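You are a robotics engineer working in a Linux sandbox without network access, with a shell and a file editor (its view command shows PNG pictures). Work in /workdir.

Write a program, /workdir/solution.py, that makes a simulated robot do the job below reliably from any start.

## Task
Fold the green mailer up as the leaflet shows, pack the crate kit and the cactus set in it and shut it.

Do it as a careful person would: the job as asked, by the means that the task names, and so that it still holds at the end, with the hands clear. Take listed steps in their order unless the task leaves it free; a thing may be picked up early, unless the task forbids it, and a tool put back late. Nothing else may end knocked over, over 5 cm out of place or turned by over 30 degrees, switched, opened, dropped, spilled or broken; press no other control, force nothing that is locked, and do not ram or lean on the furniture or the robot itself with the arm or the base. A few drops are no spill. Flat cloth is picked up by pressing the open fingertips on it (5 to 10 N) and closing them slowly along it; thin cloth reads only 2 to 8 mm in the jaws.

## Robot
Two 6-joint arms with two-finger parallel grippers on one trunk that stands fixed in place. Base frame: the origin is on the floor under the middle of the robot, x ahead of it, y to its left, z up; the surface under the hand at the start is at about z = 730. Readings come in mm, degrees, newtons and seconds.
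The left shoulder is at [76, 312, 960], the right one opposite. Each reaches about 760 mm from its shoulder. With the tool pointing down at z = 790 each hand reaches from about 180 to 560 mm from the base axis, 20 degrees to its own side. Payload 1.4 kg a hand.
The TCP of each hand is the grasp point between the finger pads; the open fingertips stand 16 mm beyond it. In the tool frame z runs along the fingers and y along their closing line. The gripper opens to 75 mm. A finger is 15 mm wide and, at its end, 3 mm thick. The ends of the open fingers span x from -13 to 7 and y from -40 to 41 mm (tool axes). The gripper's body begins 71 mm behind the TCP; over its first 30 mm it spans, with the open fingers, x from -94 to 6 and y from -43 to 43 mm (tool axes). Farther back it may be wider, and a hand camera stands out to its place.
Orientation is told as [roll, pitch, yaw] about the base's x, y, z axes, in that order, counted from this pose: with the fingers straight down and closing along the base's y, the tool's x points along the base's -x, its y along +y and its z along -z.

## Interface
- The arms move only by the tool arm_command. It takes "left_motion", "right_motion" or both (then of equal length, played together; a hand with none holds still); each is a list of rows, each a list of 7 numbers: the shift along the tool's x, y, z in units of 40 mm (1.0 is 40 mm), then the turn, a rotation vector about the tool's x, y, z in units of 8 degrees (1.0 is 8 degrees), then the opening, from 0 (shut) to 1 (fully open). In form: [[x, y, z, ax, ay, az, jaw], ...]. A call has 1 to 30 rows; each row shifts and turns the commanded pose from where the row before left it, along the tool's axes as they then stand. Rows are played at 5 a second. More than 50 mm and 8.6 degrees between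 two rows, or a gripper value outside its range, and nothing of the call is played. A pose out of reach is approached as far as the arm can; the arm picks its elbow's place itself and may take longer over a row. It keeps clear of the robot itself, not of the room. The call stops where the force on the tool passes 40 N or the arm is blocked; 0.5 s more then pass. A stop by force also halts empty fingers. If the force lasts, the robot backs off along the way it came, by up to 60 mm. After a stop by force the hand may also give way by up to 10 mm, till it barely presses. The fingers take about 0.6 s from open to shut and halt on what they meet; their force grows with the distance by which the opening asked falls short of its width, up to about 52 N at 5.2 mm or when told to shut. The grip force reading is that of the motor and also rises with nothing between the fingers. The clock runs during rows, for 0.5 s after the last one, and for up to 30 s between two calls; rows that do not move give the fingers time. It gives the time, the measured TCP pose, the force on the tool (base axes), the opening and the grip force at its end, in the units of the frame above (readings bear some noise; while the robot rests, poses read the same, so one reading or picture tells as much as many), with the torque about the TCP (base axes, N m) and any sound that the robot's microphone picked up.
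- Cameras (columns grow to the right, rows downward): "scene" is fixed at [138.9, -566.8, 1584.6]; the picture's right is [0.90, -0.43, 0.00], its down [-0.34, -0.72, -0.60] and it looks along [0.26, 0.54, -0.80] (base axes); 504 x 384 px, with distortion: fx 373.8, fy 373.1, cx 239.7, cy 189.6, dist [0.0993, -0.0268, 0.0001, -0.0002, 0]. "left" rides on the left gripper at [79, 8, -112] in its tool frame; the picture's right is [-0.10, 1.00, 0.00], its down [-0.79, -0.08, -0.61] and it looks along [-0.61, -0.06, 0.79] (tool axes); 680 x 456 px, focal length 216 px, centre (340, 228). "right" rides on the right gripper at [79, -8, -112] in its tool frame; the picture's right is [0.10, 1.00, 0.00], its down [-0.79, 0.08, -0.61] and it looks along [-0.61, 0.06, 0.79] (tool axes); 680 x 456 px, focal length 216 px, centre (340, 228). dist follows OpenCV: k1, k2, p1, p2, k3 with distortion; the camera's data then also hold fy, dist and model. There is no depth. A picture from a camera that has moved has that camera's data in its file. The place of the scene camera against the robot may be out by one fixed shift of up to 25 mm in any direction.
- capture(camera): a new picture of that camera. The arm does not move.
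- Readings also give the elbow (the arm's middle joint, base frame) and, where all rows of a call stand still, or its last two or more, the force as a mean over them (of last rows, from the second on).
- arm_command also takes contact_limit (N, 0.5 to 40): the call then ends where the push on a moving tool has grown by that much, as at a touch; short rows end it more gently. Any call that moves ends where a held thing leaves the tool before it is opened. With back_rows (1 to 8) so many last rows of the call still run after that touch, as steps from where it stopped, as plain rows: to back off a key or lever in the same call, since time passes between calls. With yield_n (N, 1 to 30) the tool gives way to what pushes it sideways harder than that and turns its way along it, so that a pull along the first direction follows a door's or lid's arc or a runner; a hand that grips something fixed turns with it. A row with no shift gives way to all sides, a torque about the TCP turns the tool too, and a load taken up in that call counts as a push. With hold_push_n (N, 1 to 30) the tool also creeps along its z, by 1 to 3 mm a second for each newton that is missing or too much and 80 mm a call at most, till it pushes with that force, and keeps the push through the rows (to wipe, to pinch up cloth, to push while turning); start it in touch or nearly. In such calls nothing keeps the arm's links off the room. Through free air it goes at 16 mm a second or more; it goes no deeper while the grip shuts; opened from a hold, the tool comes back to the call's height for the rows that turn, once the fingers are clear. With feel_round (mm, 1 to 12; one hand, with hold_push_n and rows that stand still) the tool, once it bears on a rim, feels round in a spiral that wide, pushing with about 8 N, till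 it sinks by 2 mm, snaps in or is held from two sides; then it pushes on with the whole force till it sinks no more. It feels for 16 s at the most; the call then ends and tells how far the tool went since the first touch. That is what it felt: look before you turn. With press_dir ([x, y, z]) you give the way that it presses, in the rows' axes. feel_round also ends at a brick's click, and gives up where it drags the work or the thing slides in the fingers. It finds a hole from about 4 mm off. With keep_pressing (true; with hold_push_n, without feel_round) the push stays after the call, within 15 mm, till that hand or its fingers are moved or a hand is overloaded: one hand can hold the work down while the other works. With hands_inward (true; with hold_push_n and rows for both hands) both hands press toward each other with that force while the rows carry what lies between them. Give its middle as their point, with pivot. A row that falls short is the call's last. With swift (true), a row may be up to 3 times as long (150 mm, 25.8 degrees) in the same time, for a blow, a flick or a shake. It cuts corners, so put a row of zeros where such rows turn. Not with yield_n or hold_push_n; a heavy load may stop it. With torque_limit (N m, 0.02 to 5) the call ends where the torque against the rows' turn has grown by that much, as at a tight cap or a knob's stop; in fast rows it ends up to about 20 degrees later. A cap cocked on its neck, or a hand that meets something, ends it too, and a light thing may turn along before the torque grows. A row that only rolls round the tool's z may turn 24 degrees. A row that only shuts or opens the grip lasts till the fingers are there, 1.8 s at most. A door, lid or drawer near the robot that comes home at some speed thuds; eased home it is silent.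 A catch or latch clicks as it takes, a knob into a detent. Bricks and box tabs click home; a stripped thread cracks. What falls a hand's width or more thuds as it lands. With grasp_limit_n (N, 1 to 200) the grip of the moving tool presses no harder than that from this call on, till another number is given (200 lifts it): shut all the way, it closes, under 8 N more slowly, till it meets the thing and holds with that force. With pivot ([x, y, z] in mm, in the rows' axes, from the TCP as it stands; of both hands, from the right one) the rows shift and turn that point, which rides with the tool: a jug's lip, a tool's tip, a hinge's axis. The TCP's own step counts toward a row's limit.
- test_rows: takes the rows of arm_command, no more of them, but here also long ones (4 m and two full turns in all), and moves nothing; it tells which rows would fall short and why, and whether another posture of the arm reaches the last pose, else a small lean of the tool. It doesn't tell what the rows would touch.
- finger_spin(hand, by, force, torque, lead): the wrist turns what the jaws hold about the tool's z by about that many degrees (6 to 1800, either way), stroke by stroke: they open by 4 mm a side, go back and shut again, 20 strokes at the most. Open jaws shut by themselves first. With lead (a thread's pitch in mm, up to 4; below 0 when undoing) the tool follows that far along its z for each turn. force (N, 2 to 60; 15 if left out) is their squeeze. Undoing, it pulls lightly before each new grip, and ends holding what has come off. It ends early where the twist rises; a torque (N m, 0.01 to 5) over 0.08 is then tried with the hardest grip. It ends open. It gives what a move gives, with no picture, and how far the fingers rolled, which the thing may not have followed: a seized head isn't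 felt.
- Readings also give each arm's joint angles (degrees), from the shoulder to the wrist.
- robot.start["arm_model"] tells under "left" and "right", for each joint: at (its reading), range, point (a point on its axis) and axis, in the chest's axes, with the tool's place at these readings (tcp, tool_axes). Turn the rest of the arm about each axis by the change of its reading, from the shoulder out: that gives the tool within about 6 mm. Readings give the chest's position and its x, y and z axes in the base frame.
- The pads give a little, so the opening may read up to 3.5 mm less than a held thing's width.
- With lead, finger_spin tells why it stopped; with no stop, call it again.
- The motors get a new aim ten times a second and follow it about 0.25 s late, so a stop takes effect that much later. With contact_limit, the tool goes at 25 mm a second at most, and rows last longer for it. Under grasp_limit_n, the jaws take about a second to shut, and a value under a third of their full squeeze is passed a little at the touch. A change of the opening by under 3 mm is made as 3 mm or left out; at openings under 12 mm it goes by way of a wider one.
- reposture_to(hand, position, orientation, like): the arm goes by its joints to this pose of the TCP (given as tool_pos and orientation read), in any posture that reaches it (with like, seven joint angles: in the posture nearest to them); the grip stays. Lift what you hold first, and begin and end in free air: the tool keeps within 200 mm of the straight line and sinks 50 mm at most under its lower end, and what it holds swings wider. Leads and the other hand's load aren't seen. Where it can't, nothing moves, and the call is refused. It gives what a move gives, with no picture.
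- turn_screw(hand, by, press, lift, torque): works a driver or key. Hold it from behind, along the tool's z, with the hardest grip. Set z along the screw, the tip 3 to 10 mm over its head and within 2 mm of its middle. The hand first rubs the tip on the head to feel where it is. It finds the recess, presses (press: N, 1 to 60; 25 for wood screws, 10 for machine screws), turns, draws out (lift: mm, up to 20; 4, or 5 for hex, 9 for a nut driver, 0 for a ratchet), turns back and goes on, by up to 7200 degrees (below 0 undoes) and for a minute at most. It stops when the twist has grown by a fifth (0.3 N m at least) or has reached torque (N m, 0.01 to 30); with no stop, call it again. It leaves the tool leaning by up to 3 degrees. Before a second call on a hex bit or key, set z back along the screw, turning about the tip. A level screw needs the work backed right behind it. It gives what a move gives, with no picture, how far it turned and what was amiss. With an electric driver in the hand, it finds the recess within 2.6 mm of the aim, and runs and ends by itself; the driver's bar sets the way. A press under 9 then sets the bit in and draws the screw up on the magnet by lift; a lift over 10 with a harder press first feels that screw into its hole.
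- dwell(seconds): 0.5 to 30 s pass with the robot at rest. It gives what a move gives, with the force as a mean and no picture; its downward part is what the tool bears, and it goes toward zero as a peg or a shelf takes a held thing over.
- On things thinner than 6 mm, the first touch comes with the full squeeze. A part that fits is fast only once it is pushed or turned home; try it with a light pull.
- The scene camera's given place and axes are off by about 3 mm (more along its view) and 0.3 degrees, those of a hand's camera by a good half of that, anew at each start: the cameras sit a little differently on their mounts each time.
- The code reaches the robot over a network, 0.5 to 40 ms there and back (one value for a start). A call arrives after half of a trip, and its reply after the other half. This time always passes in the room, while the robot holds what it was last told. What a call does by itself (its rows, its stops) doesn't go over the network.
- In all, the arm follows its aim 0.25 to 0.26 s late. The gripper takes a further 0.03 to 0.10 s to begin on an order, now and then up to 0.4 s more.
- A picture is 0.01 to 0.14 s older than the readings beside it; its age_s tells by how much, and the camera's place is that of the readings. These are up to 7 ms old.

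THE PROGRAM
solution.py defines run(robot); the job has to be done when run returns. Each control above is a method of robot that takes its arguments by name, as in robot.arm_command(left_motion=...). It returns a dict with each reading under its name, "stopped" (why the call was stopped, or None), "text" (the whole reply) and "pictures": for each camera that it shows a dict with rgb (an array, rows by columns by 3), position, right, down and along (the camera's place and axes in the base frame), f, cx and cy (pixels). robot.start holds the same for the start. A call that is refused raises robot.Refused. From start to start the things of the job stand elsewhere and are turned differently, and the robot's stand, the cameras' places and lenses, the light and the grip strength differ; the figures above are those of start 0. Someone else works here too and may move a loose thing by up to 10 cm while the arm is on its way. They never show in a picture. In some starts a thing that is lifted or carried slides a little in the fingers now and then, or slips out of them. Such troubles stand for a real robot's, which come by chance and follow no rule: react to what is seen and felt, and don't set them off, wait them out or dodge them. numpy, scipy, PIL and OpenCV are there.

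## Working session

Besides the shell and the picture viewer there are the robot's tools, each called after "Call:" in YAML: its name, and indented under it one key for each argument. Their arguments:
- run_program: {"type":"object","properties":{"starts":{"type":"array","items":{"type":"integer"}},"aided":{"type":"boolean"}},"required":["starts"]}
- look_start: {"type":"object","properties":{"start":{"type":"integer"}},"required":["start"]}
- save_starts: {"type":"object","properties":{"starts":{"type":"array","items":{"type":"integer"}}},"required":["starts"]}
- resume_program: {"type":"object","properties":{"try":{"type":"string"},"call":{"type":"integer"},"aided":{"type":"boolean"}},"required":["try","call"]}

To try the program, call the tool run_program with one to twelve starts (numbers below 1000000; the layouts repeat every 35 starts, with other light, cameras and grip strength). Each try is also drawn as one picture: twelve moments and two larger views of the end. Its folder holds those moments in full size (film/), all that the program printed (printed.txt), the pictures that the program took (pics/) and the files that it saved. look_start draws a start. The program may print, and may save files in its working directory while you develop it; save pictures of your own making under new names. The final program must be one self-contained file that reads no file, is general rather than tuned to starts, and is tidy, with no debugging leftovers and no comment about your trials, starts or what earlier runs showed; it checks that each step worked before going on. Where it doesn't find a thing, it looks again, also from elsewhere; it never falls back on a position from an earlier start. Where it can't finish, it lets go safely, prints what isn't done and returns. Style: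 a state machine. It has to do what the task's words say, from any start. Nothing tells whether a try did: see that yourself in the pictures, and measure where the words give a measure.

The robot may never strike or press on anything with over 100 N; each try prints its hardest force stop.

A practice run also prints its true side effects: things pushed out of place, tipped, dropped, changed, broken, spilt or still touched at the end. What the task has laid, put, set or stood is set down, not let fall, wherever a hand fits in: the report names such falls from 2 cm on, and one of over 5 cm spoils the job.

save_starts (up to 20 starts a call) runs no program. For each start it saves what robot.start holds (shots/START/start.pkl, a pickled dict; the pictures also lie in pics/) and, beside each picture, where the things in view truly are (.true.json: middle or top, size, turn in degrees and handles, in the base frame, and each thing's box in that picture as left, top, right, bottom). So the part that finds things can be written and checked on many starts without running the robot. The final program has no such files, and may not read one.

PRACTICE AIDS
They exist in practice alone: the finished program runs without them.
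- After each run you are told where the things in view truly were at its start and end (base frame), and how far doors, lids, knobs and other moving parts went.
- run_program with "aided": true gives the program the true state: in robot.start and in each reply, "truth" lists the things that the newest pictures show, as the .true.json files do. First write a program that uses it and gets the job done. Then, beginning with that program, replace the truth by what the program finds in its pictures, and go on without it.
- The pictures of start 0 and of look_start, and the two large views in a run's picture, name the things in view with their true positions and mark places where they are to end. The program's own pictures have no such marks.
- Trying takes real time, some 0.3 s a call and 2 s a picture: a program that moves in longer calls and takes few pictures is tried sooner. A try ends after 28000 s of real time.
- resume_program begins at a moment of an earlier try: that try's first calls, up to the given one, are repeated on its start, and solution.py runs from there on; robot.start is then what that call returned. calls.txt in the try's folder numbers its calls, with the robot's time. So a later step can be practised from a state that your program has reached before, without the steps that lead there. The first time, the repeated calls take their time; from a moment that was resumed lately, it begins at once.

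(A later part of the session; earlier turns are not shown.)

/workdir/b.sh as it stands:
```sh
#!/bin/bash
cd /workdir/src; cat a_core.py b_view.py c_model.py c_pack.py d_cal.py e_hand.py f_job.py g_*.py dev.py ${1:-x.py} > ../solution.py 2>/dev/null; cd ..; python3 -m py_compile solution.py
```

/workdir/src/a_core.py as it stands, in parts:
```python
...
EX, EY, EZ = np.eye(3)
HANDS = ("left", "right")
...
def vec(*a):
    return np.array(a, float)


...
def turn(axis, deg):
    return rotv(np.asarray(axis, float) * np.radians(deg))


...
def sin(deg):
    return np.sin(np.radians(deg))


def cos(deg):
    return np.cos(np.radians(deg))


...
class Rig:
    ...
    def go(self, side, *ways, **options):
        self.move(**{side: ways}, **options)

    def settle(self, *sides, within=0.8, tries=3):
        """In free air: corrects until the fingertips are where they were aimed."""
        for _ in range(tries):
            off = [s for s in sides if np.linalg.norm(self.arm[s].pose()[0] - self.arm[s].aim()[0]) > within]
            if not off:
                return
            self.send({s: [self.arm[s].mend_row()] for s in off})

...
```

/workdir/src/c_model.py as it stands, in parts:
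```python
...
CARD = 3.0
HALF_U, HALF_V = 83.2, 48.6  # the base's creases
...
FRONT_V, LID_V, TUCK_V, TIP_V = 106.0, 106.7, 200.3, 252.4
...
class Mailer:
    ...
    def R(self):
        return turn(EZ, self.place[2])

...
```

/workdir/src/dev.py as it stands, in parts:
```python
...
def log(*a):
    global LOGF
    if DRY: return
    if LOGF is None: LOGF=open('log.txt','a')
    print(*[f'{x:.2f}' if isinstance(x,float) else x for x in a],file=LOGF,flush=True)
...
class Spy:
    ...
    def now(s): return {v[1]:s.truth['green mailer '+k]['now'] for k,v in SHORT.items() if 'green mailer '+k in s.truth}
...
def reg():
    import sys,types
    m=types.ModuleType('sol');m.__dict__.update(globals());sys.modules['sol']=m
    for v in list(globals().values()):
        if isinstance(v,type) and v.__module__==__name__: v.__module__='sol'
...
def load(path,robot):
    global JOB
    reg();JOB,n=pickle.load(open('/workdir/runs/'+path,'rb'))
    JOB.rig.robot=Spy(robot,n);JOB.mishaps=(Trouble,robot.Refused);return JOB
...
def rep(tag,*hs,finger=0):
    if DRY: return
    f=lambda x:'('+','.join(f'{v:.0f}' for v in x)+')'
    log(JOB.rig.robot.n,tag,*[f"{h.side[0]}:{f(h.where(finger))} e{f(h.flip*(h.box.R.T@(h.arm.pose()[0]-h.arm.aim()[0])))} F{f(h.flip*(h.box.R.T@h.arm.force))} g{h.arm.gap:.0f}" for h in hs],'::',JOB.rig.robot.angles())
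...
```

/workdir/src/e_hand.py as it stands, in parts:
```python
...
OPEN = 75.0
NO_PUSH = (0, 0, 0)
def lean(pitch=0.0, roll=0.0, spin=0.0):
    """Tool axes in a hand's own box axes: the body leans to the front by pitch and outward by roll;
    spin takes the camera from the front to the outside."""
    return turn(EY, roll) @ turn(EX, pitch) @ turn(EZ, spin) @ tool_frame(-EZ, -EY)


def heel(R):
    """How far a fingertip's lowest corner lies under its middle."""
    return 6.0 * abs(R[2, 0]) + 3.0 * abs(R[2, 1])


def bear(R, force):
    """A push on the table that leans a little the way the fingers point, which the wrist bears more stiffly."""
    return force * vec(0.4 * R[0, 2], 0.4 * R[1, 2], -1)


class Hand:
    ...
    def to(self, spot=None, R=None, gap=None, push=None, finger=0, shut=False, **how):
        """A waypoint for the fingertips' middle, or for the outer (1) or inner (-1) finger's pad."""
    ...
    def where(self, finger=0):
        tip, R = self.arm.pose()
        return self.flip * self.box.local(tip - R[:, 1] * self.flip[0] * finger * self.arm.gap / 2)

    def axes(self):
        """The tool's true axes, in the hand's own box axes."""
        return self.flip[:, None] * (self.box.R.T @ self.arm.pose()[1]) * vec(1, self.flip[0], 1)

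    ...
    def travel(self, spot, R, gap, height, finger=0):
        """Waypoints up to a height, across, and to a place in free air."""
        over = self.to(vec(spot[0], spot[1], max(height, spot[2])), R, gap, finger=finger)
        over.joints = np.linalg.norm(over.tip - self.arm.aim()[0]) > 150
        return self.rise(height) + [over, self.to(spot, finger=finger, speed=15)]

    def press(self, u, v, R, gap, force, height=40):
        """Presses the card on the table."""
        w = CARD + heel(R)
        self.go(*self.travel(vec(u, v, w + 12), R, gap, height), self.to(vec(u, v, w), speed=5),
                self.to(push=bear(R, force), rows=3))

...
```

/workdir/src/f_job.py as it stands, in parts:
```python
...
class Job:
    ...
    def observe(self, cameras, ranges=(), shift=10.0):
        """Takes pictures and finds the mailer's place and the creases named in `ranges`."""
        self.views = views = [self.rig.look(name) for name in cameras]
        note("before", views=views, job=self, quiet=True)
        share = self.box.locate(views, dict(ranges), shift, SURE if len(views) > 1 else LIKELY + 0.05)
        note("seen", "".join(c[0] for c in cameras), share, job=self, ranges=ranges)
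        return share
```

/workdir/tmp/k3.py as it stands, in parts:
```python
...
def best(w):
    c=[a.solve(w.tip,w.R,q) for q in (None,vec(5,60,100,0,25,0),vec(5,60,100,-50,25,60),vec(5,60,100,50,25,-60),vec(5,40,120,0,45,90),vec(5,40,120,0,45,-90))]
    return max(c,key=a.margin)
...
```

```bash
cd /workdir && cat tmp/lib.py | head -60; ls runs/078_start130 | head -50; ls shots/0 shots/0/pics; python3 - <<'E'
import json
t=json.load(open('/workdir/shots/0/pics/000_scene.true.json'))
for x in (t if isinstance(t,list) else t.get('things',t)): print(str(x)[:400])
E
```

```text
import sys,types,glob
exec(open('/workdir/solution.py').read().split('@guard')[0])
exec(open('/workdir/src/dry_dev.py').read())
class Fake:
    start={};Refused=Exception
def start(n):
    st=pickle.load(open(f'/workdir/shots/{n}/start.pkl','rb'));arms={s:Arm(st,s) for s in HANDS};tr={}
    for f in glob.glob(f'/workdir/shots/{n}/**/*.true.json',recursive=True):
        d=json.load(open(f));d=d['things'] if isinstance(d,dict) else d
        tr.update({t['name']:t for t in d})
    return st,arms,{k:View(k,p,arms) for k,p in st['pictures'].items()},tr
def ob(path):
    reg();vs,place,angle,t=pickle.load(open(glob.glob('/workdir/runs/'+path)[0],'rb'));out=[]
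    for d in vs:
        v=View.__new__(View);v.nudge=np.zeros(6);v.__dict__.update(d);f=v.rgb.astype(np.float32)
        v.green=cv2.GaussianBlur((f[...,1]-f[...,0])/(f.sum(-1)+20),(0,0),0.7);v.mix=f[...,1]-.85*f[...,0];v.shade=cv2.GaussianBlur(np.log(f.sum(-1)+30),(0,0),.7);out.append(v)
    return out,Mailer(place,angle),t
def draw(v,m=None,reach=3,sc=1):
    im=(255*(v.rgb[...,::-1]/255.)**.7).astype(np.uint8);im[v.free<.5,0]=160
    im=cv2.resize(im,None,fx=sc,fy=sc)
    if m is not None:
        o,P,off,n=m.matches(v,reach)
        for p,e in zip(v.project(P),off): cv2.circle(im,tuple(int(round(x)) for x in (p+.5)*sc-.5),1,(0,255,255) if abs(e)<1.5 else (0,0,255),-1)
    return im if v.name=='scene' else im[::-1,::-1].copy()
def mont(ims,c,name='a',size=None):
    h,w=size or ims[0].shape[:2];ims=[cv2.resize(i,(w,h),interpolation=cv2.INTER_AREA) for i in ims]
    while len(ims)%c: ims.append(ims[0]*0)
    cv2.imwrite(f'/workdir/tmp/{name}.png',np.vstack([np.hstack(ims[k:k+c]) for k in range(0,len(ims),c)]))

def job(n=0,place=(405,-10,-90)):
    f=Fake();f.start=start(n)[0];j=Job(f);j.box.place=vec(*place);return j
def rch(h,spot,R):
    w=h.to(vec(*spot),R);return round(h.arm.reach(w.tip,w.R))
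calls.txt
ck_r110.pkl
ck_r138.pkl
ck_r166.pkl
ck_r194.pkl
ck_r213.pkl
ck_r241.pkl
ck_r60.pkl
ck_r92.pkl
ck_s0.pkl
ck_s1.pkl
ck_s2.pkl
ck_s3.pkl
film
film.png
log.txt
ob_046.pkl
ob_050.pkl
ob_063.pkl
ob_068.pkl
ob_072.pkl
ob_076.pkl
ob_085.pkl
ob_095.pkl
ob_097.pkl
ob_103.pkl
ob_113.pkl
ob_118.pkl
ob_122.pkl
ob_131.pkl
ob_141.pkl
ob_146.pkl
ob_150.pkl
ob_159.pkl
ob_169.pkl
ob_174.pkl
ob_178.pkl
ob_187.pkl
ob_197.pkl
ob_199.pkl
ob_206.pkl
ob_216.pkl
ob_221.pkl
ob_225.pkl
ob_234.pkl
pics
printed.txt
solution.py
shots/0:
pics
start.pkl

shots/0/pics:
000_left.json
000_left.png
000_left.true.json
000_right.json
000_right.png
000_right.true.json
000_scene.json
000_scene.png
000_scene.true.json
{'name': 'green mailer', 'centre': [398.0, 28.0, 731.0], 'size': [166.0, 97.0, 3.0], 'yaw': -102.0, 'tilt': 0, 'foot_top_z': [730.0, 733.0], 'box': [211, 157, 257, 201]}
{'name': 'crate kit', 'centre': [585.0, 206.0, 738.0], 'size': [84.0, 52.0, 17.0], 'yaw': -118.0, 'tilt': 0, 'foot_top_z': [730.0, 747.0], 'box': [253, 109, 271, 132]}
{'name': 'green mailer inside', 'top': [402.0, 27.0, 733.0], 'size': [122.0, 70.0], 'yaw': -102.0}
{'name': 'cactus set', 'centre': [526.0, -179.0, 738.0], 'size': [56.0, 46.0, 17.0], 'yaw': -158.0, 'tilt': 0, 'foot_top_z': [730.0, 747.0]}
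{'name': 'stair tread', 'centre': [271.0, -570.0, 772.0], 'size': [77.0, 65.0, 73.0], 'yaw': -180.0, 'tilt': 0, 'foot_top_z': [735.0, 808.0]}
{'name': 'stair tread', 'centre': [368.0, -570.0, 772.0], 'size': [77.0, 65.0, 73.0], 'yaw': -180.0, 'tilt': 0, 'foot_top_z': [735.0, 808.0]}
{'name': 'newel post', 'centre': [470.0, -542.0, 769.0], 'size': [9.0, 9.0, 68.0], 'yaw': 180.0, 'tilt': 0, 'foot_top_z': [735.0, 803.0], 'box': [381, 358, 394, 369]}
{'name': 'glazed roof panel', 'centre': [118.0, -560.0, 738.0], 'size': [164.0, 62.0, 17.0], 'yaw': 180.0, 'tilt': 0, 'foot_top_z': [730.0, 747.0]}
{'name': 'stair tread', 'centre': [271.0, -662.0, 772.0], 'size': [77.0, 65.0, 73.0], 'yaw': -180.0, 'tilt': 0, 'foot_top_z': [735.0, 808.0]}
{'name': 'stair tread', 'centre': [368.0, -662.0, 772.0], 'size': [77.0, 65.0, 73.0], 'yaw': -180.0, 'tilt': 0, 'foot_top_z': [735.0, 808.0]}
{'name': 'pole sleeve', 'centre': [520.0, -542.0, 763.0], 'size': [13.0, 13.0, 56.0], 'yaw': 180.0, 'tilt': 0, 'foot_top_z': [735.0, 791.0], 'box': [398, 346, 415, 361]}
{'name': 'green mailer left inner wall', 'centre': [434.0, 200.0, 731.0], 'handles': [[438.0, 221.0, 731.0]], 'moves': 'turns', 'axis': [0.98, -0.2, 0.0], 'pivot': [429.0, 173.0, 731.0], 'now': -0.0, 'shut_open': [90.0, 0.0], 'box': [206, 129, 236, 147]}
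{'name': 'tiled stair base', 'centre': [520.0, -675.0, 839.0], 'size': [156.0, 156.0, 218.0], 'yaw': 180.0, 'tilt': 0, 'foot_top_z': [730.0, 948.0], 'box': [412, 366, 474, 393]}
{'name': 'green mailer right inner wall', 'centre': [363.0, -145.0, 731.0], 'handles': [[358.0, -166.0, 731.0]], 'moves': 'turns', 'axis': [-0.98, 0.2, 0.0], 'pivot': [368.0, -117.0, 731.0], 'now': -0.0, 'shut_open': [90.0, 0.0]}
{'name': 'green mailer left wall top', 'centre': [428.0, 169.0, 731.0], 'moves': 'turns', 'axis': [0.98, -0.2, 0.0], 'pivot': [427.0, 166.0, 731.0], 'now': -0.0, 'shut_open': [90.0, 0.0], 'box': [207, 141, 237, 148]}
{'name': 'green mailer right wall top', 'centre': [369.0, -114.0, 731.0], 'moves': 'turns', 'axis': [-0.98, 0.2, 0.0], 'pivot': [370.0, -111.0, 731.0], 'now': -0.0, 'shut_open': [90.0, 0.0]}
```

```bash
cd /workdir && grep -h "^CK s[34]" runs/078_start{130,133,118,106}/log.txt; cat >> src/dev.py <<'E'
def auto(robot,*paths):
    """loads the checkpoint that fits the resumed moment"""
    reg();best=[]
    for p in paths:
        j,n=pickle.load(open('/workdir/runs/'+p,'rb'));r=j.rig.reply;s=robot.start
        best.append((sum(np.abs(np.array(r[k+'_joint angles'])-s[k+'_joint angles']).sum() for k in HANDS)*10+abs(r['t']-s['t'])*.2,p))
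    p=min(best)[1];log('LOAD',p,min(best)[0]);return load(p,robot)
E
cat > src/x1.py <<'E'
def pry(j,N):
    actor,holder,box=j.right,j.left,j.box;R=lean(8,28,90)
    spot=vec(60,-FRONT_V,heel(R))
    actor.go(*actor.travel(spot+(0,-8,8),R,OPEN,45,-1),actor.to(spot+(0,-8,0),finger=-1,speed=4),actor.to(push=(0,0,-3),finger=-1,rows=2))
    rep('down',actor,holder,finger=-1)
    actor.go(actor.to(spot,push=(0,N,-2),finger=-1,rows=5))
    rep('edge',actor,holder,finger=-1)
    for a in (4,8,14,22,32):
        actor.go(actor.to(spot+57.5*vec(0,1-cos(a),sin(a)),push=(0,N*np.interp(a,(8,32),(1,.4)),1),finger=-1,rows=3))
        rep('a%d'%a,actor,holder,finger=-1)
    F=j.rig.robot.now()['front']
    actor.go(actor.to(push=NO_PUSH,rows=3),actor.to(spot+(0,-10,50),finger=-1,speed=10))
    rep('off',actor,holder,finger=-1)
    return F
@guard
def run(robot):
    j=auto(robot,'078_start130/ck_s3.pkl','078_start133/ck_s3.pkl')
    j.right.go(*j.right.travel(vec(60,-80,50),lean(0,25,90),OPEN,60),free=True);j.observe(['right'])
    j.left.press(60,24,lean(3),OPEN,24,75)
    for N in (7,10,14):
        if pry(j,N)>15: break
E
./b.sh x1.py
```

```text
CK s3 fold the front wall call 72 t 127 22:51 cpu 13
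CK s3 fold the front wall call 75 t 135 22:50 cpu 12
CK s3 fold the front wall call 119 t 266 22:55 cpu 27
CK s4 fold the back wall call 166 t 365 22:57 cpu 33
CK s3 fold the front wall call 82 t 150 22:50 cpu 14
CK s4 fold the back wall call 108 t 215 22:52 cpu 16
```

Call:
resume_program:
  try: "runs/078_start130"
  call: 72
  aided: true

```text
start 130: the program ran to its end; ended at 171 s after 27 calls; force stops 1, the hardest at 40 N; side effects: mailer is still touched; mailer left side is still touched; picture: runs/079_start130/film.png
truly, at the start (base frame, mm): green mailer middle [423.0, 25.0, 731.0], turned -101.0 degrees; crate kit middle [629.0, 183.0, 738.0], turned 130.0 degrees; green mailer inside top [427.0, 25.0, 733.0], turned -101.0 degrees; cactus set middle [503.0, -256.0, 738.0], turned 67.0 degrees; green mailer left front ear middle [368.0, 139.0, 731.0], turned to -0.0 degrees (shut 90.0, open 0.0); green mailer front wall middle [347.0, 40.0, 731.0], turned to 0.0 degrees (shut 90.0, open 0.0); green mailer left outer wall middle [445.0, 136.0, 731.0], turned to -0.0 degrees (shut 90.0, open 0.0); green mailer left wall top middle [451.0, 168.0, 731.0], turned to -0.0 degrees (shut 90.0, open 0.0); green mailer left inner wall middle [457.0, 199.0, 731.0], turned to -0.0 degrees (shut 90.0, open 0.0); stair tread middle [321.0, -670.0, 772.0], turned -180.0 degrees; glazed roof panel middle [168.0, -660.0, 738.0], turned 180.0 degrees; green mailer right front ear middle [329.0, -59.0, 731.0], turned to -0.0 degrees (shut 90.0, open 0.0); green mailer left back ear middle [517.0, 110.0, 731.0], turned to 0.0 degrees (shut 90.0, open 0.0); stair tread middle [418.0, -670.0, 772.0], turned -180.0 degrees; green mailer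 back wall middle [499.0, 11.0, 731.0], turned to -0.0 degrees (shut 90.0, open 0.0); green mailer right outer wall middle [402.0, -85.0, 731.0], turned to -0.0 degrees (shut 90.0, open 0.0)
truly, at the end (base frame, mm): green mailer middle [386.0, 2.0, 731.0], turned -84.0 degrees; crate kit middle [629.0, 183.0, 738.0], turned 130.0 degrees; green mailer inside top [390.0, 3.0, 733.0], turned -84.0 degrees; cactus set middle [503.0, -256.0, 738.0], turned 67.0 degrees; green mailer left outer wall middle [374.0, 114.0, 731.0], turned to 0.0 degrees (shut 90.0, open 0.0); green mailer left back ear middle [451.0, 111.0, 732.0], turned to 0.1 degrees (shut 90.0, open 0.0); green mailer back wall middle [464.0, 10.0, 732.0], turned to 0.1 degrees (shut 90.0, open 0.0); green mailer right front ear middle [321.0, -106.0, 732.0], turned to 0.1 degrees (shut 90.0, open 0.0); green mailer left wall top middle [371.0, 146.0, 731.0], turned to 0.2 degrees (shut 90.0, open 0.0); green mailer front wall middle [310.0, -6.0, 732.0], turned to 0.0 degrees (shut 90.0, open 0.0); green mailer left front ear middle [300.0, 95.0, 732.0], turned to 1.2 degrees (shut 90.0, open 0.0); green mailer left inner wall middle [368.0, 178.0, 732.0], turned to 0.0 degrees (shut 90.0, open 0.0); green mailer right outer wall middle [398.0, -110.0, 732.0], turned to 0.1 degrees (shut 90.0, open 0.0); green mailer left lid wing middle [529.0, 111.0, 732.0], turned to 0.1 degrees (shut 90.0, open 0.0); green mailer lid middle [539.0, 18.0, 732.0], turned to -0.1 degrees (shut 90.0, open 0.0); green mailer right wall top middle [402.0, -142.0, 732.0], turned to 0.2 degrees (shut 90.0, open 0.0)
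truly, parts that move: green mailer left front ear turns from 90 (shut) to 0 (open) degrees: -0 at the start, -0 to 1.2 on the way, 1.2 at the end; green mailer front wall turns from 90 (shut) to 0 (open) degrees: 0 at the start, 0 to 8.7 on the way, 0 at the end; green mailer left outer wall turns from 90 (shut) to 0 (open) degrees: -0 at the start, -0 to 0.3 on the way, 0 at the end; green mailer left wall top turns from 90 (shut) to 0 (open) degrees: -0 at the start, -0 to 0.2 on the way, 0.2 at the end; green mailer left inner wall turns from 90 (shut) to 0 (open) degrees: -0 at the start, -0 to -0 on the way, 0 at the end; green mailer right front ear turns from 90 (shut) to 0 (open) degrees: -0 at the start, -0 to 0.1 on the way, 0.1 at the end; green mailer left back ear turns from 90 (shut) to 0 (open) degrees: 0 at the start, 0 to 0.1 on the way, 0.1 at the end; green mailer back wall turns from 90 (shut) to 0 (open) degrees: -0 at the start, -0 to 0.2 on the way, 0.1 at the end
```

Call:
resume_program:
  try: "runs/078_start133"
  call: 75
  aided: true

```text
start 133: the program ran to its end; ended at 179 s after 27 calls; force stops 0; side effects: mailer is still touched; mailer left side is still touched; picture: runs/080_start133/film.png
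truly, at the start (base frame, mm): green mailer middle [347.0, -73.0, 731.0], turned -106.0 degrees; crate kit middle [595.0, 110.0, 738.0], turned 3.0 degrees; green mailer inside top [351.0, -74.0, 733.0], turned -106.0 degrees; cactus set middle [608.0, -281.0, 738.0], turned -20.0 degrees; stair tread middle [271.0, -670.0, 772.0], turned -180.0 degrees; glazed roof panel middle [118.0, -660.0, 738.0], turned 180.0 degrees; stair tread middle [368.0, -670.0, 772.0], turned -180.0 degrees; stair tread middle [271.0, -762.0, 772.0], turned -180.0 degrees; green mailer right inner wall middle [298.0, -242.0, 731.0], turned to -0.0 degrees (shut 90.0, open 0.0); stair tread middle [368.0, -762.0, 772.0], turned -180.0 degrees; pole sleeve middle [520.0, -642.0, 763.0], turned 180.0 degrees; green mailer right wall top middle [307.0, -212.0, 731.0], turned to -0.0 degrees (shut 90.0, open 0.0); green mailer left inner wall middle [396.0, 96.0, 731.0], turned to -0.0 degrees (shut 90.0, open 0.0); green mailer right outer wall middle [316.0, -181.0, 731.0], turned to -0.0 degrees (shut 90.0, open 0.0)
truly, at the end (base frame, mm): green mailer middle [352.0, -3.0, 731.0], turned -90.0 degrees; crate kit middle [595.0, 110.0, 738.0], turned 3.0 degrees; green mailer inside top [356.0, -3.0, 733.0], turned -90.0 degrees; cactus set middle [608.0, -281.0, 738.0], turned -20.0 degrees; green mailer left outer wall middle [353.0, 110.0, 731.0], turned to 0.0 degrees (shut 90.0, open 0.0); green mailer left back ear middle [429.0, 98.0, 732.0], turned to 0.3 degrees (shut 90.0, open 0.0); green mailer right front ear middle [276.0, -103.0, 732.0], turned to 0.0 degrees (shut 90.0, open 0.0); green mailer back wall middle [430.0, -3.0, 732.0], turned to 0.1 degrees (shut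 90.0, open 0.0); green mailer left wall top middle [353.0, 142.0, 731.0], turned to 0.0 degrees (shut 90.0, open 0.0); green mailer front wall middle [275.0, -2.0, 732.0], turned to 0.0 degrees (shut 90.0, open 0.0); green mailer left front ear middle [277.0, 98.0, 732.0], turned to 0.0 degrees (shut 90.0, open 0.0); green mailer right outer wall middle [352.0, -115.0, 732.0], turned to 0.2 degrees (shut 90.0, open 0.0); green mailer left inner wall middle [353.0, 173.0, 732.0], turned to 0.0 degrees (shut 90.0, open 0.0); green mailer right wall top middle [351.0, -148.0, 732.0], turned to 0.1 degrees (shut 90.0, open 0.0); green mailer left lid wing middle [506.0, 89.0, 732.0], turned to 0.0 degrees (shut 90.0, open 0.0); green mailer lid middle [506.0, -4.0, 732.0], turned to -0.0 degrees (shut 90.0, open 0.0)
truly, parts that move: green mailer right inner wall turns from 90 (shut) to 0 (open) degrees: -0 at the start, -0 to -0 on the way, -0 at the end; green mailer right wall top turns from 90 (shut) to 0 (open) degrees: -0 at the start, -0 to 0.2 on the way, 0.1 at the end; green mailer left inner wall turns from 90 (shut) to 0 (open) degrees: -0 at the start, -0 to -0 on the way, 0 at the end; green mailer right outer wall turns from 90 (shut) to 0 (open) degrees: -0 at the start, -0 to 0.3 on the way, 0.2 at the end; green mailer right back ear turns from 90 (shut) to 0 (open) degrees: 0 at the start, 0 to 0.3 on the way, 0.3 at the end; green mailer right front ear turns from 90 (shut) to 0 (open) degrees: -0 at the start, -0 to -0 on the way, 0 at the end; green mailer right lid wing turns from 90 (shut) to 0 (open) degrees: 0 at the start, 0 to 0.2 on the way, 0.2 at the end; green mailer back wall turns from 90 (shut) to 0 (open) degrees: -0 at the start,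 -0 to 0.1 on the way, 0.1 at the end
```

```bash
cd /workdir; for d in runs/079* runs/080*; do echo $d; stat -c %y $d/log.txt; cat $d/log.txt | cut -c1-170; done
```

```text
runs/079_start130
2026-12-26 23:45:04.970848607 +0000
LOAD 078_start130/ck_s3.pkl 0.00
74 seen r 0.92 [370.8   8.9 -90.5]  ::  |370,4,-92
76 down r:(70,-120,-3) e(10,-5,-7) F(0,0,0) g75 l:(22,20,-1) e(1,-2,-5) F(1,0,24) g75 ::  |370,4,-92
77 edge r:(63,-102,1) e(4,4,-1) F(1,-8,1) g75 l:(21,20,-1) e(1,-2,-5) F(-1,0,24) g75 ::  |370,4,-92
78 a4 r:(63,-102,6) e(3,4,-1) F(0,-6,-2) g75 l:(22,21,-1) e(1,-2,-5) F(-0,1,24) g75 :: F=5 |371,4,-92
79 a8 r:(63,-101,10) e(4,4,-1) F(2,-6,-5) g75 l:(21,21,-1) e(1,-2,-5) F(-0,1,25) g75 :: F=9 |371,4,-92
80 a14 r:(45,-63,35) e(-14,41,23) F(-1,-1,-1) g75 l:(21,21,-1) e(1,-2,-5) F(-1,0,25) g75 :: F=-0 |371,4,-91
81 a22 r:(47,-65,38) e(-12,36,18) F(-0,-1,-1) g75 l:(21,21,-1) e(1,-2,-5) F(-1,0,24) g75 ::  |371,4,-91
82 a32 r:(50,-72,42) e(-9,24,12) F(0,0,-1) g75 l:(21,21,-1) e(1,-2,-5) F(-1,0,24) g75 ::  |371,4,-91
83 off r:(61,-114,55) e(1,1,2) F(-1,3,-1) g75 l:(21,21,-1) e(1,-2,-5) F(0,1,25) g75 ::  |371,4,-91
84 down r:(70,-119,-3) e(10,-5,-6) F(-1,1,1) g75 l:(21,21,-1) e(1,-2,-5) F(0,0,23) g75 ::  |371,4,-91
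85 edge r:(61,-91,4) e(2,14,3) F(1,-8,1) g75 l:(22,24,-1) e(1,0,-5) F(0,-2,25) g75 ::  |377,3,-88
86 a4 r:(34,-31,41) e(-23,72,43) F(1,-1,-1) g75 l:(21,24,-1) e(0,-0,-5) F(-1,0,24) g75 ::  |378,3,-88
87 a8 r:(33,-29,44) e(-24,74,42) F(-1,0,-1) g75 l:(21,24,-1) e(0,-0,-5) F(0,-1,23) g75 ::  |378,3,-88
88 a14 r:(37,-34,45) e(-20,67,37) F(-1,1,-1) g75 l:(21,24,-1) e(0,-0,-5) F(0,-1,23) g75 ::  |378,3,-88
89 a22 r:(43,-49,45) e(-15,51,27) F(-2,1,-1) g75 l:(21,24,-1) e(0,-0,-5) F(1,-1,25) g75 ::  |378,3,-88
90 a32 r:(48,-64,45) e(-11,32,15) F(-0,-1,-1) g75 l:(21,24,-1) e(0,-0,-5) F(1,0,24) g75 ::  |378,3,-88
91 off r:(62,-115,54) e(1,0,1) F(-2,2,-1) g75 l:(21,24,-1) e(0,-0,-5) F(1,-0,24) g75 ::  |378,3,-88
92 down r:(69,-119,-3) e(9,-4,-7) F(-0,-0,1) g75 l:(21,24,-1) e(0,-0,-5) F(-0,-0,24) g75 ::  |378,3,-88
93 edge r:(39,-14,33) e(-17,88,41) F(-1,1,0) g75 l:(21,27,-1) e(1,2,-5) F(-1,-0,24) g75 ::  |386,2,-84
94 a4 r:(29,2,55) e(-26,103,61) F(0,-0,-1) g75 l:(21,27,-1) e(1,2,-5) F(-0,1,24) g75 ::  |386,2,-84
95 a8 r:(29,3,61) e(-26,104,63) F(-1,-1,-1) g75 l:(21,27,-1) e(1,2,-5) F(-1,1,24) g75 ::  |386,2,-84
96 a14 r:(32,-8,60) e(-24,92,55) F(-0,-1,-0) g75 l:(21,27,-1) e(1,3,-5) F(1,1,24) g75 ::  |386,2,-84
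97 a22 r:(38,-27,56) e(-19,72,40) F(-1,1,-0) g75 l:(21,27,-1) e(1,3,-5) F(0,-0,24) g75 ::  |386,2,-84
98 a32 r:(47,-51,51) e(-12,45,23) F(-0,-0,-1) g75 l:(21,27,-1) e(0,3,-5) F(-0,1,24) g75 ::  |386,2,-84
99 off r:(62,-114,54) e(2,1,0) F(-0,2,-1) g75 l:(21,27,-1) e(0,3,-5) F(-1,0,25) g75 ::  |386,2,-84
runs/080_start133
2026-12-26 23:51:37.235685977 +0000
LOAD 078_start133/ck_s3.pkl 0.00
77 seen r 0.91 [355.9  -0.5 -90.2]  ::  |350,-3,-91
79 down r:(68,-120,-3) e(8,-5,-6) F(1,-1,1) g75 l:(25,22,-1) e(1,-3,-4) F(2,-0,24) g74 ::  |350,-3,-91
80 edge r:(64,-112,-1) e(5,-5,-5) F(2,-9,-0) g75 l:(25,22,-1) e(2,-3,-5) F(2,-1,24) g74 ::  |350,-3,-91
81 a4 r:(64,-112,1) e(4,-6,-7) F(-2,-6,-6) g75 l:(25,22,-1) e(2,-3,-5) F(2,-0,24) g75 ::  |350,-3,-91
82 a8 r:(42,-56,32) e(-16,48,27) F(0,-1,-1) g75 l:(25,23,-1) e(1,-2,-4) F(1,0,24) g75 ::  |351,-3,-91
83 a14 r:(44,-56,34) e(-15,47,23) F(0,-1,-1) g75 l:(25,23,-1) e(1,-2,-4) F(2,1,24) g75 ::  |351,-3,-91
84 a22 r:(46,-64,38) e(-13,37,18) F(-0,-0,-1) g75 l:(25,23,-1) e(1,-2,-4) F(1,0,24) g75 ::  |351,-3,-91
85 a32 r:(51,-74,42) e(-9,23,11) F(-1,1,-1) g75 l:(25,23,-1) e(1,-2,-4) F(1,-1,24) g75 ::  |351,-3,-91
86 off r:(60,-114,54) e(0,1,0) F(-1,1,0) g75 l:(25,23,-1) e(1,-2,-4) F(1,-0,24) g75 ::  |351,-3,-91
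87 down r:(68,-119,-3) e(8,-4,-6) F(1,2,-1) g75 l:(25,23,-1) e(1,-2,-4) F(1,-1,24) g75 ::  |351,-3,-91
88 edge r:(65,-111,-2) e(5,-5,-5) F(0,-13,-1) g75 l:(25,23,-1) e(1,-2,-5) F(2,-1,24) g75 ::  |351,-3,-91
89 a4 r:(65,-111,-0) e(5,-5,-8) F(-2,-10,-10) g75 l:(25,23,-1) e(1,-2,-5) F(0,-1,24) g75 ::  |351,-3,-91
90 a8 r:(66,-111,1) e(6,-5,-10) F(-2,-10,-11) g75 l:(25,23,-1) e(1,-2,-5) F(1,-1,25) g75 ::  |351,-3,-91
91 a14 r:(35,-37,47) e(-23,65,38) F(-1,2,-0) g75 l:(25,23,-1) e(1,-2,-5) F(2,-1,23) g75 ::  |352,-3,-90
92 a22 r:(42,-47,45) e(-17,53,27) F(-1,0,-1) g75 l:(25,23,-1) e(1,-2,-5) F(1,-0,25) g75 ::  |352,-3,-90
93 a32 r:(49,-63,46) e(-10,33,17) F(1,-1,-2) g75 l:(25,23,-1) e(1,-2,-5) F(2,-1,23) g75 ::  |352,-3,-90
94 off r:(61,-115,54) e(0,1,1) F(1,0,-1) g75 l:(25,23,-1) e(1,-2,-5) F(1,-1,23) g75 ::  |352,-3,-90
95 down r:(67,-118,-2) e(7,-4,-5) F(0,0,2) g75 l:(25,23,-1) e(1,-2,-5) F(1,-1,25) g75 ::  |352,-3,-90
96 edge r:(65,-110,-1) e(5,-4,-4) F(1,-18,1) g75 l:(25,23,-1) e(1,-2,-5) F(2,0,22) g75 ::  |352,-3,-90
97 a4 r:(64,-110,0) e(4,-4,-8) F(-3,-14,-14) g75 l:(25,23,-1) e(1,-2,-5) F(-1,-2,24) g75 ::  |352,-3,-90
98 a8 r:(64,-110,0) e(4,-4,-11) F(-4,-14,-14) g75 l:(25,23,-1) e(1,-2,-5) F(1,-1,23) g75 ::  |352,-3,-90
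99 a14 r:(27,-10,64) e(-29,91,59) F(-1,1,1) g75 l:(25,23,-1) e(1,-2,-5) F(1,-1,23) g75 ::  |352,-3,-90
100 a22 r:(38,-29,54) e(-20,71,39) F(-1,1,-1) g75 l:(25,23,-1) e(1,-2,-5) F(0,-0,24) g75 ::  |352,-3,-90
101 a32 r:(45,-50,51) e(-13,45,23) F(-2,2,-2) g75 l:(25,23,-1) e(1,-2,-5) F(1,-1,24) g75 ::  |352,-3,-90
102 off r:(60,-114,54) e(-0,1,1) F(-1,1,0) g75 l:(25,23,-1) e(1,-2,-5) F(0,-0,25) g75 ::  |352,-3,-90
```

```bash
cd /workdir && cat > src/x1.py <<'E'
def trial(j,G,press,p,dip=1.0,u=58,top=20):
    self=j.right;R=lean(0,25,90);length=FRONT_V-HALF_V;crease=(u,-HALF_V)
    self.go(*self.travel(vec(60,-80,50),R,OPEN,50),free=True);j.observe(['right'])
    log('TRIAL',G,press,p,dip)
    way, inset = vec(0,-1, 0), 9.0
    axis, span = np.cross(way, EZ), length + inset
    foot = 1 if R[:, 1] @ way > 0 else -1
    pivot = vec(*crease, CARD + heel(R)) - inset * way
    level = turn(axis, -dip - np.degrees(CARD / span)) @ R
    push = bear(R, press) - p * way
    self.go(*self.travel(pivot + 6 * EZ, level, span + 6, 40, foot), free=True)
    self.rig.settle(self.side)
    self.go(self.to(pivot, finger=foot, speed=4), self.to(push=bear(R, press), finger=0.6 * foot, rows=3))
    def r(t):
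        a=self.axes();o=self.where(-foot)
        rep(t+" G%.1f out(%.0f,%.1f) roll %.1f" % (self.rig.reply[self.side + "_grasp_force"],o[1],o[2]-heel(R),np.degrees(np.arcsin(a[2,1]))), self, finger=foot)
    r('down')
    self.go(self.to(pivot, gap=span, finger=foot, shut=True), self.to(push=push, finger=0.6 * foot, rows=6), grasp_limit_n=G)
    r('pinch')
    for angle in (4,8,13,top):
        chord = vec(inset + length * cos(angle), length * sin(angle))
        rolled = turn(axis, np.degrees(np.arctan2(*chord[::-1]))) @ level
        self.go(self.to(pivot + EZ * 2 * sin(angle), rolled, np.hypot(*chord), push, foot, shut=True, speed=10))
        r('a%d'%angle)
        if self.arm.gap<45: break
    self.go(self.to(pivot,level,push=bear(R, press), finger=foot, gap=min(OPEN, span + 8),rows=3), self.to(push=NO_PUSH, rows=3),
            self.to(pivot + 45 * EZ, R, finger=foot, speed=15))
    rep('off')
@guard
def run(robot):
    j=auto(robot,'078_start130/ck_s3.pkl','078_start133/ck_s3.pkl')
    for a in ((7.2,19,5.7),(7.2,19,0),(11,22,0),(11,22,4),(15,26,3)):
        trial(j,*a)
E
./b.sh x1.py
```

```text
(no output)
```

Call:
resume_program:
  try: "runs/078_start130"
  call: 72
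  aided: true

```text
start 130: the program ran to its end; ended at 203 s after 64 calls; force stops 0; side effects: none; picture: runs/081_start130/film.png
truly, at the start (base frame, mm): green mailer middle [423.0, 25.0, 731.0], turned -101.0 degrees; crate kit middle [629.0, 183.0, 738.0], turned 130.0 degrees; green mailer inside top [427.0, 25.0, 733.0], turned -101.0 degrees; cactus set middle [503.0, -256.0, 738.0], turned 67.0 degrees; green mailer left front ear middle [368.0, 139.0, 731.0], turned to -0.0 degrees (shut 90.0, open 0.0); green mailer front wall middle [347.0, 40.0, 731.0], turned to 0.0 degrees (shut 90.0, open 0.0); green mailer left outer wall middle [445.0, 136.0, 731.0], turned to -0.0 degrees (shut 90.0, open 0.0); green mailer left wall top middle [451.0, 168.0, 731.0], turned to -0.0 degrees (shut 90.0, open 0.0); green mailer left inner wall middle [457.0, 199.0, 731.0], turned to -0.0 degrees (shut 90.0, open 0.0); stair tread middle [321.0, -670.0, 772.0], turned -180.0 degrees; glazed roof panel middle [168.0, -660.0, 738.0], turned 180.0 degrees; green mailer right front ear middle [329.0, -59.0, 731.0], turned to -0.0 degrees (shut 90.0, open 0.0); green mailer left back ear middle [517.0, 110.0, 731.0], turned to 0.0 degrees (shut 90.0, open 0.0); stair tread middle [418.0, -670.0, 772.0], turned -180.0 degrees; green mailer back wall middle [499.0, 11.0, 731.0], turned to -0.0 degrees (shut 90.0, open 0.0); green mailer right outer wall middle [402.0, -85.0, 731.0], turned to -0.0 degrees (shut 90.0, open 0.0)
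truly, at the end (base frame, mm): green mailer middle [382.0, 9.0, 732.0], turned -92.0 degrees; crate kit middle [629.0, 183.0, 738.0], turned 130.0 degrees; green mailer inside top [386.0, 8.0, 733.0], turned -92.0 degrees; cactus set middle [503.0, -256.0, 738.0], turned 67.0 degrees; green mailer right front ear middle [303.0, -89.0, 736.0], turned to 0.1 degrees (shut 90.0, open 0.0); green mailer front wall middle [305.0, 11.0, 736.0], turned to 8.6 degrees (shut 90.0, open 0.0); green mailer right outer wall middle [378.0, -104.0, 732.0], turned to 0.2 degrees (shut 90.0, open 0.0); green mailer right wall top middle [377.0, -136.0, 732.0], turned to 0.3 degrees (shut 90.0, open 0.0); green mailer left outer wall middle [387.0, 121.0, 732.0], turned to 0.3 degrees (shut 90.0, open 0.0); green mailer left front ear middle [310.0, 112.0, 736.0], turned to 0.2 degrees (shut 90.0, open 0.0); green mailer right inner wall middle [375.0, -168.0, 732.0], turned to -0.0 degrees (shut 90.0, open 0.0); green mailer left wall top middle [388.0, 153.0, 732.0], turned to -0.0 degrees (shut 90.0, open 0.0); green mailer left back ear middle [462.0, 106.0, 732.0], turned to 0.0 degrees (shut 90.0, open 0.0); green mailer back wall middle [460.0, 5.0, 732.0], turned to -0.0 degrees (shut 90.0, open 0.0); green mailer right back ear middle [454.0, -95.0, 732.0], turned to 0.2 degrees (shut 90.0, open 0.0); green mailer left inner wall middle [389.0, 185.0, 732.0], turned to 0.0 degrees (shut 90.0, open 0.0)
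truly, parts that move: green mailer left front ear turns from 90 (shut) to 0 (open) degrees: -0 at the start, -0 to 0.2 on the way, 0.2 at the end; green mailer front wall turns from 90 (shut) to 0 (open) degrees: 0 at the start, 0 to 25.1 on the way, 8.6 at the end; green mailer left outer wall turns from 90 (shut) to 0 (open) degrees: -0 at the start, -0 to 0.3 on the way, 0.3 at the end; green mailer left wall top turns from 90 (shut) to 0 (open) degrees: -0 at the start, -0 to -0 on the way, -0 at the end; green mailer left inner wall turns from 90 (shut) to 0 (open) degrees: -0 at the start, -0 to -0 on the way, 0 at the end; green mailer right front ear turns from 90 (shut) to 0 (open) degrees: -0 at the start, -0 to 0.1 on the way, 0.1 at the end; green mailer left back ear turns from 90 (shut) to 0 (open) degrees: 0 at the start, 0 to 0 on the way, 0 at the end; green mailer back wall turns from 90 (shut) to 0 (open) degrees: -0 at the start, -0 to 0.1 on the way, -0 at the end
```

```bash
cd /workdir; cat runs/081*/log.txt | cut -c1-170
```

```text
LOAD 078_start130/ck_s3.pkl 0.00
74 seen r 0.93 [370.8   8.9 -90.5]  ::  |370,4,-92
TRIAL 7.20 19 5.70 1.00
78 down G0.1 out(-114,-3.7) roll -3.3 r:(58,-43,3) e(0,-3,-3) F(3,-2,19) g72 ::  |370,4,-92
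79 pinch G8.3 out(-104,-3.5) roll -4.3 r:(58,-39,4) e(0,1,-2) F(2,-6,15) g64 ::  |371,4,-92
80 a4 G8.3 out(-103,-0.2) roll -1.4 r:(57,-39,4) e(-1,2,-3) F(3,-8,16) g64 :: F=3 |372,5,-92
81 a8 G7.3 out(-101,3.3) roll 1.9 r:(57,-37,4) e(-1,4,-3) F(1,-8,16) g64 :: F=7 |373,5,-92
82 a13 G0.1 out(-87,5.7) roll 4.6 r:(54,-35,4) e(-4,11,-4) F(1,-5,15) g52 :: F=0 |381,7,-92
83 a20 G0.0 out(-71,7.0) roll 8.8 r:(54,-36,4) e(-4,18,-7) F(3,-3,12) g36 ::  |381,7,-92
84 off ::  |381,7,-92
86 seen r 0.89 [382.3  11.6 -90.7]  ::  |381,7,-92
TRIAL 7.20 19 0 1.00
91 down G0.1 out(-113,-4.2) roll -3.7 r:(58,-43,3) e(1,-2,-3) F(2,-1,18) g70 ::  |381,7,-92
92 pinch G9.7 out(-108,-4.2) roll -3.8 r:(58,-42,3) e(1,-3,-3) F(3,-3,19) g66 ::  |381,7,-92
93 a4 G8.8 out(-108,-0.3) roll -0.6 r:(59,-42,3) e(1,-2,-3) F(3,-2,17) g66 :: F=4 |381,7,-92
94 a8 G8.2 out(-107,3.5) roll 2.6 r:(59,-41,3) e(1,-1,-3) F(2,-3,17) g66 :: F=8 |381,7,-92
95 a13 G7.2 out(-105,8.5) roll 6.6 r:(58,-41,4) e(0,-1,-3) F(3,-3,17) g65 :: F=13 |381,7,-92
   # 96 ['the right forearm leant on something, up to 6 N']
96 a20 G5.2 out(-104,14.6) roll 12.1 r:(58,-40,3) e(0,-0,-4) F(3,-5,19) g65 :: F=19 |381,7,-92
97 off :: F=5 |381,7,-92
99 seen r 0.91 [381.8  12.2 -90.6] F~0 ::  |381,7,-92
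TRIAL 11 22 0 1.00
104 down G0.1 out(-114,-3.9) roll -3.3 r:(59,-44,3) e(2,-3,-3) F(4,-1,21) g70 ::  |381,7,-92
105 pinch G12.9 out(-108,-3.5) roll -3.5 r:(58,-44,3) e(1,-3,-3) F(3,-3,23) g64 ::  |381,7,-92
106 a4 G12.6 out(-108,-1.0) roll -0.7 r:(59,-44,2) e(2,-3,-4) F(4,-3,21) g64 :: F=9 |381,8,-92
107 a8 G11.7 out(-106,2.9) roll 2.5 r:(59,-43,3) e(2,-2,-4) F(4,-3,21) g63 :: F=12 |381,8,-92
108 a13 G10.9 out(-105,7.6) roll 6.5 r:(59,-42,3) e(1,-1,-4) F(2,-3,22) g63 :: F=17 |381,8,-92
   # 109 ['the right forearm leant on something, up to 7 N']
109 a20 G8.6 out(-103,13.4) roll 11.7 r:(59,-41,3) e(1,-1,-5) F(4,-4,22) g63 :: F=23 |381,8,-92
110 off :: F=7 |381,8,-92
112 seen r 0.84 [381.5  13.2 -90.5] F~0 ::  |381,8,-92
TRIAL 11 22 4 1.00
117 down G0.0 out(-116,-4.4) roll -3.6 r:(61,-45,3) e(3,-4,-3) F(3,-3,24) g71 ::  |381,8,-92
118 pinch G12.9 out(-104,-3.7) roll -4.2 r:(60,-43,3) e(2,-1,-2) F(4,-8,23) g61 ::  |381,8,-92
119 a4 G12.4 out(-105,-0.4) roll -0.8 r:(60,-43,3) e(2,-1,-3) F(4,-6,21) g61 :: F=11 |381,8,-92
120 a8 G11.8 out(-104,3.2) roll 2.4 r:(60,-43,3) e(2,-1,-3) F(4,-7,23) g61 :: F=14 |381,8,-92
121 a13 G10.2 out(-103,7.3) roll 6.2 r:(60,-42,3) e(2,-0,-4) F(4,-7,20) g61 :: F=19 |381,8,-92
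   # 122 ['the right forearm leant on something, up to 4 N']
122 a20 G8.4 out(-101,13.1) roll 11.7 r:(59,-41,3) e(2,1,-5) F(4,-9,21) g61 :: F=25 |381,8,-92
123 off :: F=8 |382,8,-92
125 seen r 0.83 [383.2  12.8 -90.8] F~0 ::  |382,8,-92
TRIAL 15 26 3 1.00
130 down G0.1 out(-116,-4.1) roll -3.0 r:(61,-46,2) e(3,-5,-3) F(4,-3,28) g71 ::  |382,8,-92
131 pinch G15.5 out(-106,-4.0) roll -3.9 r:(61,-44,3) e(4,-2,-3) F(4,-5,28) g62 ::  |382,8,-92
132 a4 G15.0 out(-106,-0.8) roll -0.6 r:(61,-44,2) e(4,-2,-4) F(4,-6,26) g62 :: F=11 |382,8,-92
133 a8 G14.6 out(-105,2.7) roll 2.4 r:(61,-43,3) e(3,-2,-4) F(4,-6,26) g62 :: F=14 |382,8,-92
134 a13 G13.0 out(-104,7.3) roll 6.4 r:(61,-43,3) e(3,-1,-4) F(4,-7,27) g62 :: F=19 |382,8,-92
   # 135 ['the right forearm leant on something, up to 7 N']
135 a20 G11.1 out(-102,13.0) roll 11.5 r:(60,-42,3) e(2,-0,-5) F(4,-7,27) g61 :: F=25 |382,8,-92
136 off :: F=9 |382,9,-92
```

```bash
cd /workdir && head -22 runs/078_start125/log.txt | cut -c1-200; echo; head -12 runs/078_start116/log.txt | cut -c1-200; echo; for s in 106 113; do awk '/^CK s4/{f=1} /^CK s5/{f=0} f' runs/078_start$s/log.txt | cut -c1-260 | head -14; done; grep -h "calibrated\|stayed" runs/078*/log.txt | cut -c1-100
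```

```text
CK s0 find the blank call 0 t 0 22:46 cpu 0
22 anchor left [-1.1  0.   2.7 -0.3  0.8 -1.5]
42 anchor right [ 0.2 -0.4  6.1 -6.2 -0.2  0.7]
42 calibrated 14 5.89 [ 459.2   90.  -108. ]
44 stayed [ 448.7   92.2 -106.4] [ 449.    90.3 -106.3]
CK s1 clear the way call 44 t 67 22:49 cpu 7
46 pack crat [0.85, 0.74] [662.1 229.4  31.6] [644.0, 243.0, 738.0] 33.00
50 pack cact [0.71, 0.49] [ 646.8 -127.7  148.5] [553.0, -125.0, 738.0] -32.00
52 anchor right [-2.2 -2.5 -0.7  3.4 -0.  -1.7]
CK s2 slide the blank into place call 52 t 83 22:49 cpu 9
54 stroke left 0 [ 0. -0.  0.] [481.9 105.1 733. ] [429.   32.4 733. ] [443.9  32.1 732.4]
57 moved 0.99 [ 431.4   32.8 -107. ]  ::  |415,41,-105
59 stroke left 1 [  0. -10.   0.] [546.2 187.6 731. ] [445.8 203.5 731. ] [458.1 204.2 729.5]
62 moved 1.00 [403.3  23.2 -90.5]  ::  |388,31,-89
63 stroke left 0 [ 0. -0.  0.] [413.1  29.3 733. ] [414.    4.4 733. ] [415.1   5.7 731.8]
66 moved 0.99 [406.9   7.7 -89.8]  ::  |391,15,-88
CK s3 fold the front wall call 66 t 117 22:50 cpu 12
68 anchor left [-1.8  0.4 -0.1  1.8 -0.2 -2.3]
70 seen r 0.10 [406.9   7.7 -89.8]  ::  |391,15,-88
   # 74 ["right hand out of reach, approached as far as the arm can: row 8 (row 8: the arm would meet the robot's body; short by 17.0 mm and 3.0 degrees)"]
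MISHAP a move was cut short: row 8 (row 8: the arm would meet the robot's body; short by 17.0 mm and 3.0 degrees) ['fold_front', 'peel_front', 'peel']
81 anchor right [-2.4  0.7  0.3  0.3 -8.6 -1.5]

CK s0 find the blank call 0 t 0 22:46 cpu 0
46 calibrated 14 0.63 [ 285.7   30.5 -121.6]
48 stayed [ 289.4   30.4 -123.1] [ 326.8   44.1 -110.1]
MISHAP the blank moved while it was measured ['find']
CK r48 RETRY the blank moved while it was measured call 48 t 73 22:49 cpu 7
74 anchor left [-3.4 -0.2 -0.1  3.8 -0.  -3.4]
94 calibrated 14 0.54 [ 286.1   30.1 -121.5]
96 stayed [ 288.3   30.3 -121.5] [ 383.2  104.  -153.6]
MISHAP the blank moved while it was measured ['find']
CK r96 RETRY the blank moved while it was measured call 96 t 146 22:51 cpu 15
122 anchor left [-1.9 -0.9  0.3  2.1  0.1 -1.9]
142 anchor right [-1.3 -0.   0.1  3.1  0.5  0.2]

CK s4 fold the back wall call 108 t 215 22:52 cpu 16
110 took l:(25,-52,30) e(-1,1,1) F(1,-1,1) g2 :: F=80 |377,-9,-92
   # 115 ["left hand out of reach, approached as far as the arm can: row 1 (row 1: the arm can't take that pose from this posture; short by 0.0 mm and 5.0 degree"]
MISHAP a move was cut short: row 1 (row 1: the arm can't take that pose from this posture; short by 0.0 mm and 5.0 degrees) ['fold_back', 'raise_back']
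124 anchor left [15.9 -6.4 -4.7 21.6  0.7 22.4]
130 anchor right [ 1.3  0.7 -0.7 13.6  3.6 10.3]
CK r130 RETRY a move was cut short: row 1 (row 1: the arm can't take that pose from this posture; short by 0.0 mm and 5.0 degrees) call 130 t 261 22:54 cpu 18
133 seen lrs 0.97 [347.  -36.3 -99.3] F~73 B~-1 lid~1 ::  |347,-43,-100
136 took l:(24,-56,28) e(-1,1,-0) F(0,-0,0) g2 :: F=73 |350,-43,-100
   # 144 ['stopped in row 3 (right hand): the held thing left the tool; the commanded pose is now the measured one']
145 up r:(70,46,109) e(8,-1,-7) F(4,1,0) g2 l:(13,-3,7) e(-7,-0,1) F(1,-1,4) g75 :: F=81 B=70 lid=16 Lw=-2 Rw=5 |341,-16,-90
149 lid l:(-4,41,230) e(-20,-0,54) F(2,-0,2) g2 :: B=54 lid=13 tuck=7 Ro=2 Rw=-1 |343,0,-92 tilt 19
152 anchor right [-1.8 -1.   2.2 -2.2 -0.2  0.2]
158 held l:(-13,-55,108) e(-28,15,33) F(0,-1,2) g2 :: B=135 lid=16 tuck=3 Ro=-0 Rw=2 |473,-5,-85 tilt 5
CK s4 fold the back wall call 117 t 215 22:52 cpu 18
121 took l:(26,-53,29) e(2,-1,-1) F(-0,1,1) g2 ::  |380,-8,-91
   # 126 ["left hand out of reach, approached as far as the arm can: row 1 (row 1: the arm can't take that pose from this posture; short by 0.0 mm and 3.0 degree"]
MISHAP a move was cut short: row 1 (row 1: the arm can't take that pose from this posture; short by 0.0 mm and 3.0 degrees) ['fold_back', 'raise_back']
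135 anchor left [ 1.  -1.2  0.   9.9 -1.   3. ]
141 anchor right [ 5.1  0.6  0.1 13.2  5.9 14.1]
CK r141 RETRY a move was cut short: row 1 (row 1: the arm can't take that pose from this posture; short by 0.0 mm and 3.0 degrees) call 141 t 263 22:54 cpu 20
144 seen lrs 0.97 [344.9 -38.9 -97.6] F~75 B~-2 lid~2 :: F=76 |347,-41,-98
147 took l:(24,-54,28) e(-2,1,-0) F(0,-0,0) g2 :: F=75 |350,-41,-98
155 up r:(71,55,110) e(9,8,-7) F(2,4,0) g6 l:(17,-3,4) e(-2,-1,-2) F(-2,-5,17) g75 :: F=82 B=70 lid=12 Rw=13 |342,-2,-86
159 lid l:(17,44,168) e(1,-1,1) F(0,-0,2) g2 :: B=58 lid=15 Rw=2 |341,13,-89 tilt 15
162 anchor right [-0.  -3.6  2.7  0.4 -0.  -0. ]
168 held l:(12,-68,82) e(-3,2,6) F(-1,-0,3) g2 :: B=138 Lbe=-4 Rbe=-4 Rw=3 |409,4,-90
172 anchor left [ -2.   -9.8  12.7 -12.    0.4  -1. ]
42 calibrated 14 0.54 [ 357.5    1.8 -124.2]
44 stayed [ 344.9  -12.5 -125.4] [ 345.1  -12.4 -125.4]
42 calibrated 14 0.54 [ 437.7   22.1 -115.9]
44 stayed [ 432.9   28.7 -115.5] [ 432.    28.8 -115.5]
42 calibrated 14 0.54 [446.3 -50.4 -61.8]
44 stayed [452.8 -52.4 -60.6] [453.2 -52.6 -60.6]
42 calibrated 14 0.46 [440.4 -93.1 -95.2]
44 stayed [441.  -85.3 -95.9] [442.3 -87.8 -95.9]
42 calibrated 14 0.47 [388.5 -51.5 -83.4]
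44 stayed [389.8 -46.7 -83.5] [388.9 -46.3 -83.5]
46 calibrated 14 0.63 [ 285.7   30.5 -121.6]
48 stayed [ 289.4   30.4 -123.1] [ 326.8   44.1 -110.1]
94 calibrated 14 0.54 [ 286.1   30.1 -121.5]
96 stayed [ 288.3   30.3 -121.5] [ 383.2  104.  -153.6]
142 calibrated 14 0.57 [ 285.7   31.5 -121.3]
144 stayed [ 289.    29.6 -121.3] [ 330.8   35.2 -107.2]
190 calibrated 14 0.60 [ 286.6   31.4 -121.4]
192 stayed [ 288.4   30.3 -121.2] [ 367.1   95.4 -143.5]
42 calibrated 14 0.50 [387.9 -88.4 132.1]
44 stayed [410.1 -70.1 133.3] [404.7 -67.1 133.8]
42 calibrated 14 0.45 [502.3 -56.8  65.8]
44 stayed [474.  -50.2  67.5] [473.9 -49.9  67.4]
42 calibrated 14 5.89 [ 459.2   90.  -108. ]
44 stayed [ 448.7   92.2 -106.4] [ 449.    90.3 -106.3]
42 calibrated 14 0.52 [422.9  32.  -99.4]
44 stayed [ 429.7   21.2 -100.6] [ 429.6   20.9 -100.5]
42 calibrated 14 0.59 [ 470.7  -82.  -100.8]
44 stayed [486.2 -88.2 -99.1] [485.6 -88.9 -99. ]
46 calibrated 14 0.53 [ 352.9  -70.2 -105.5]
48 stayed [ 348.3  -72.9 -105.3] [ 345.2  -68.1 -106.8]
```

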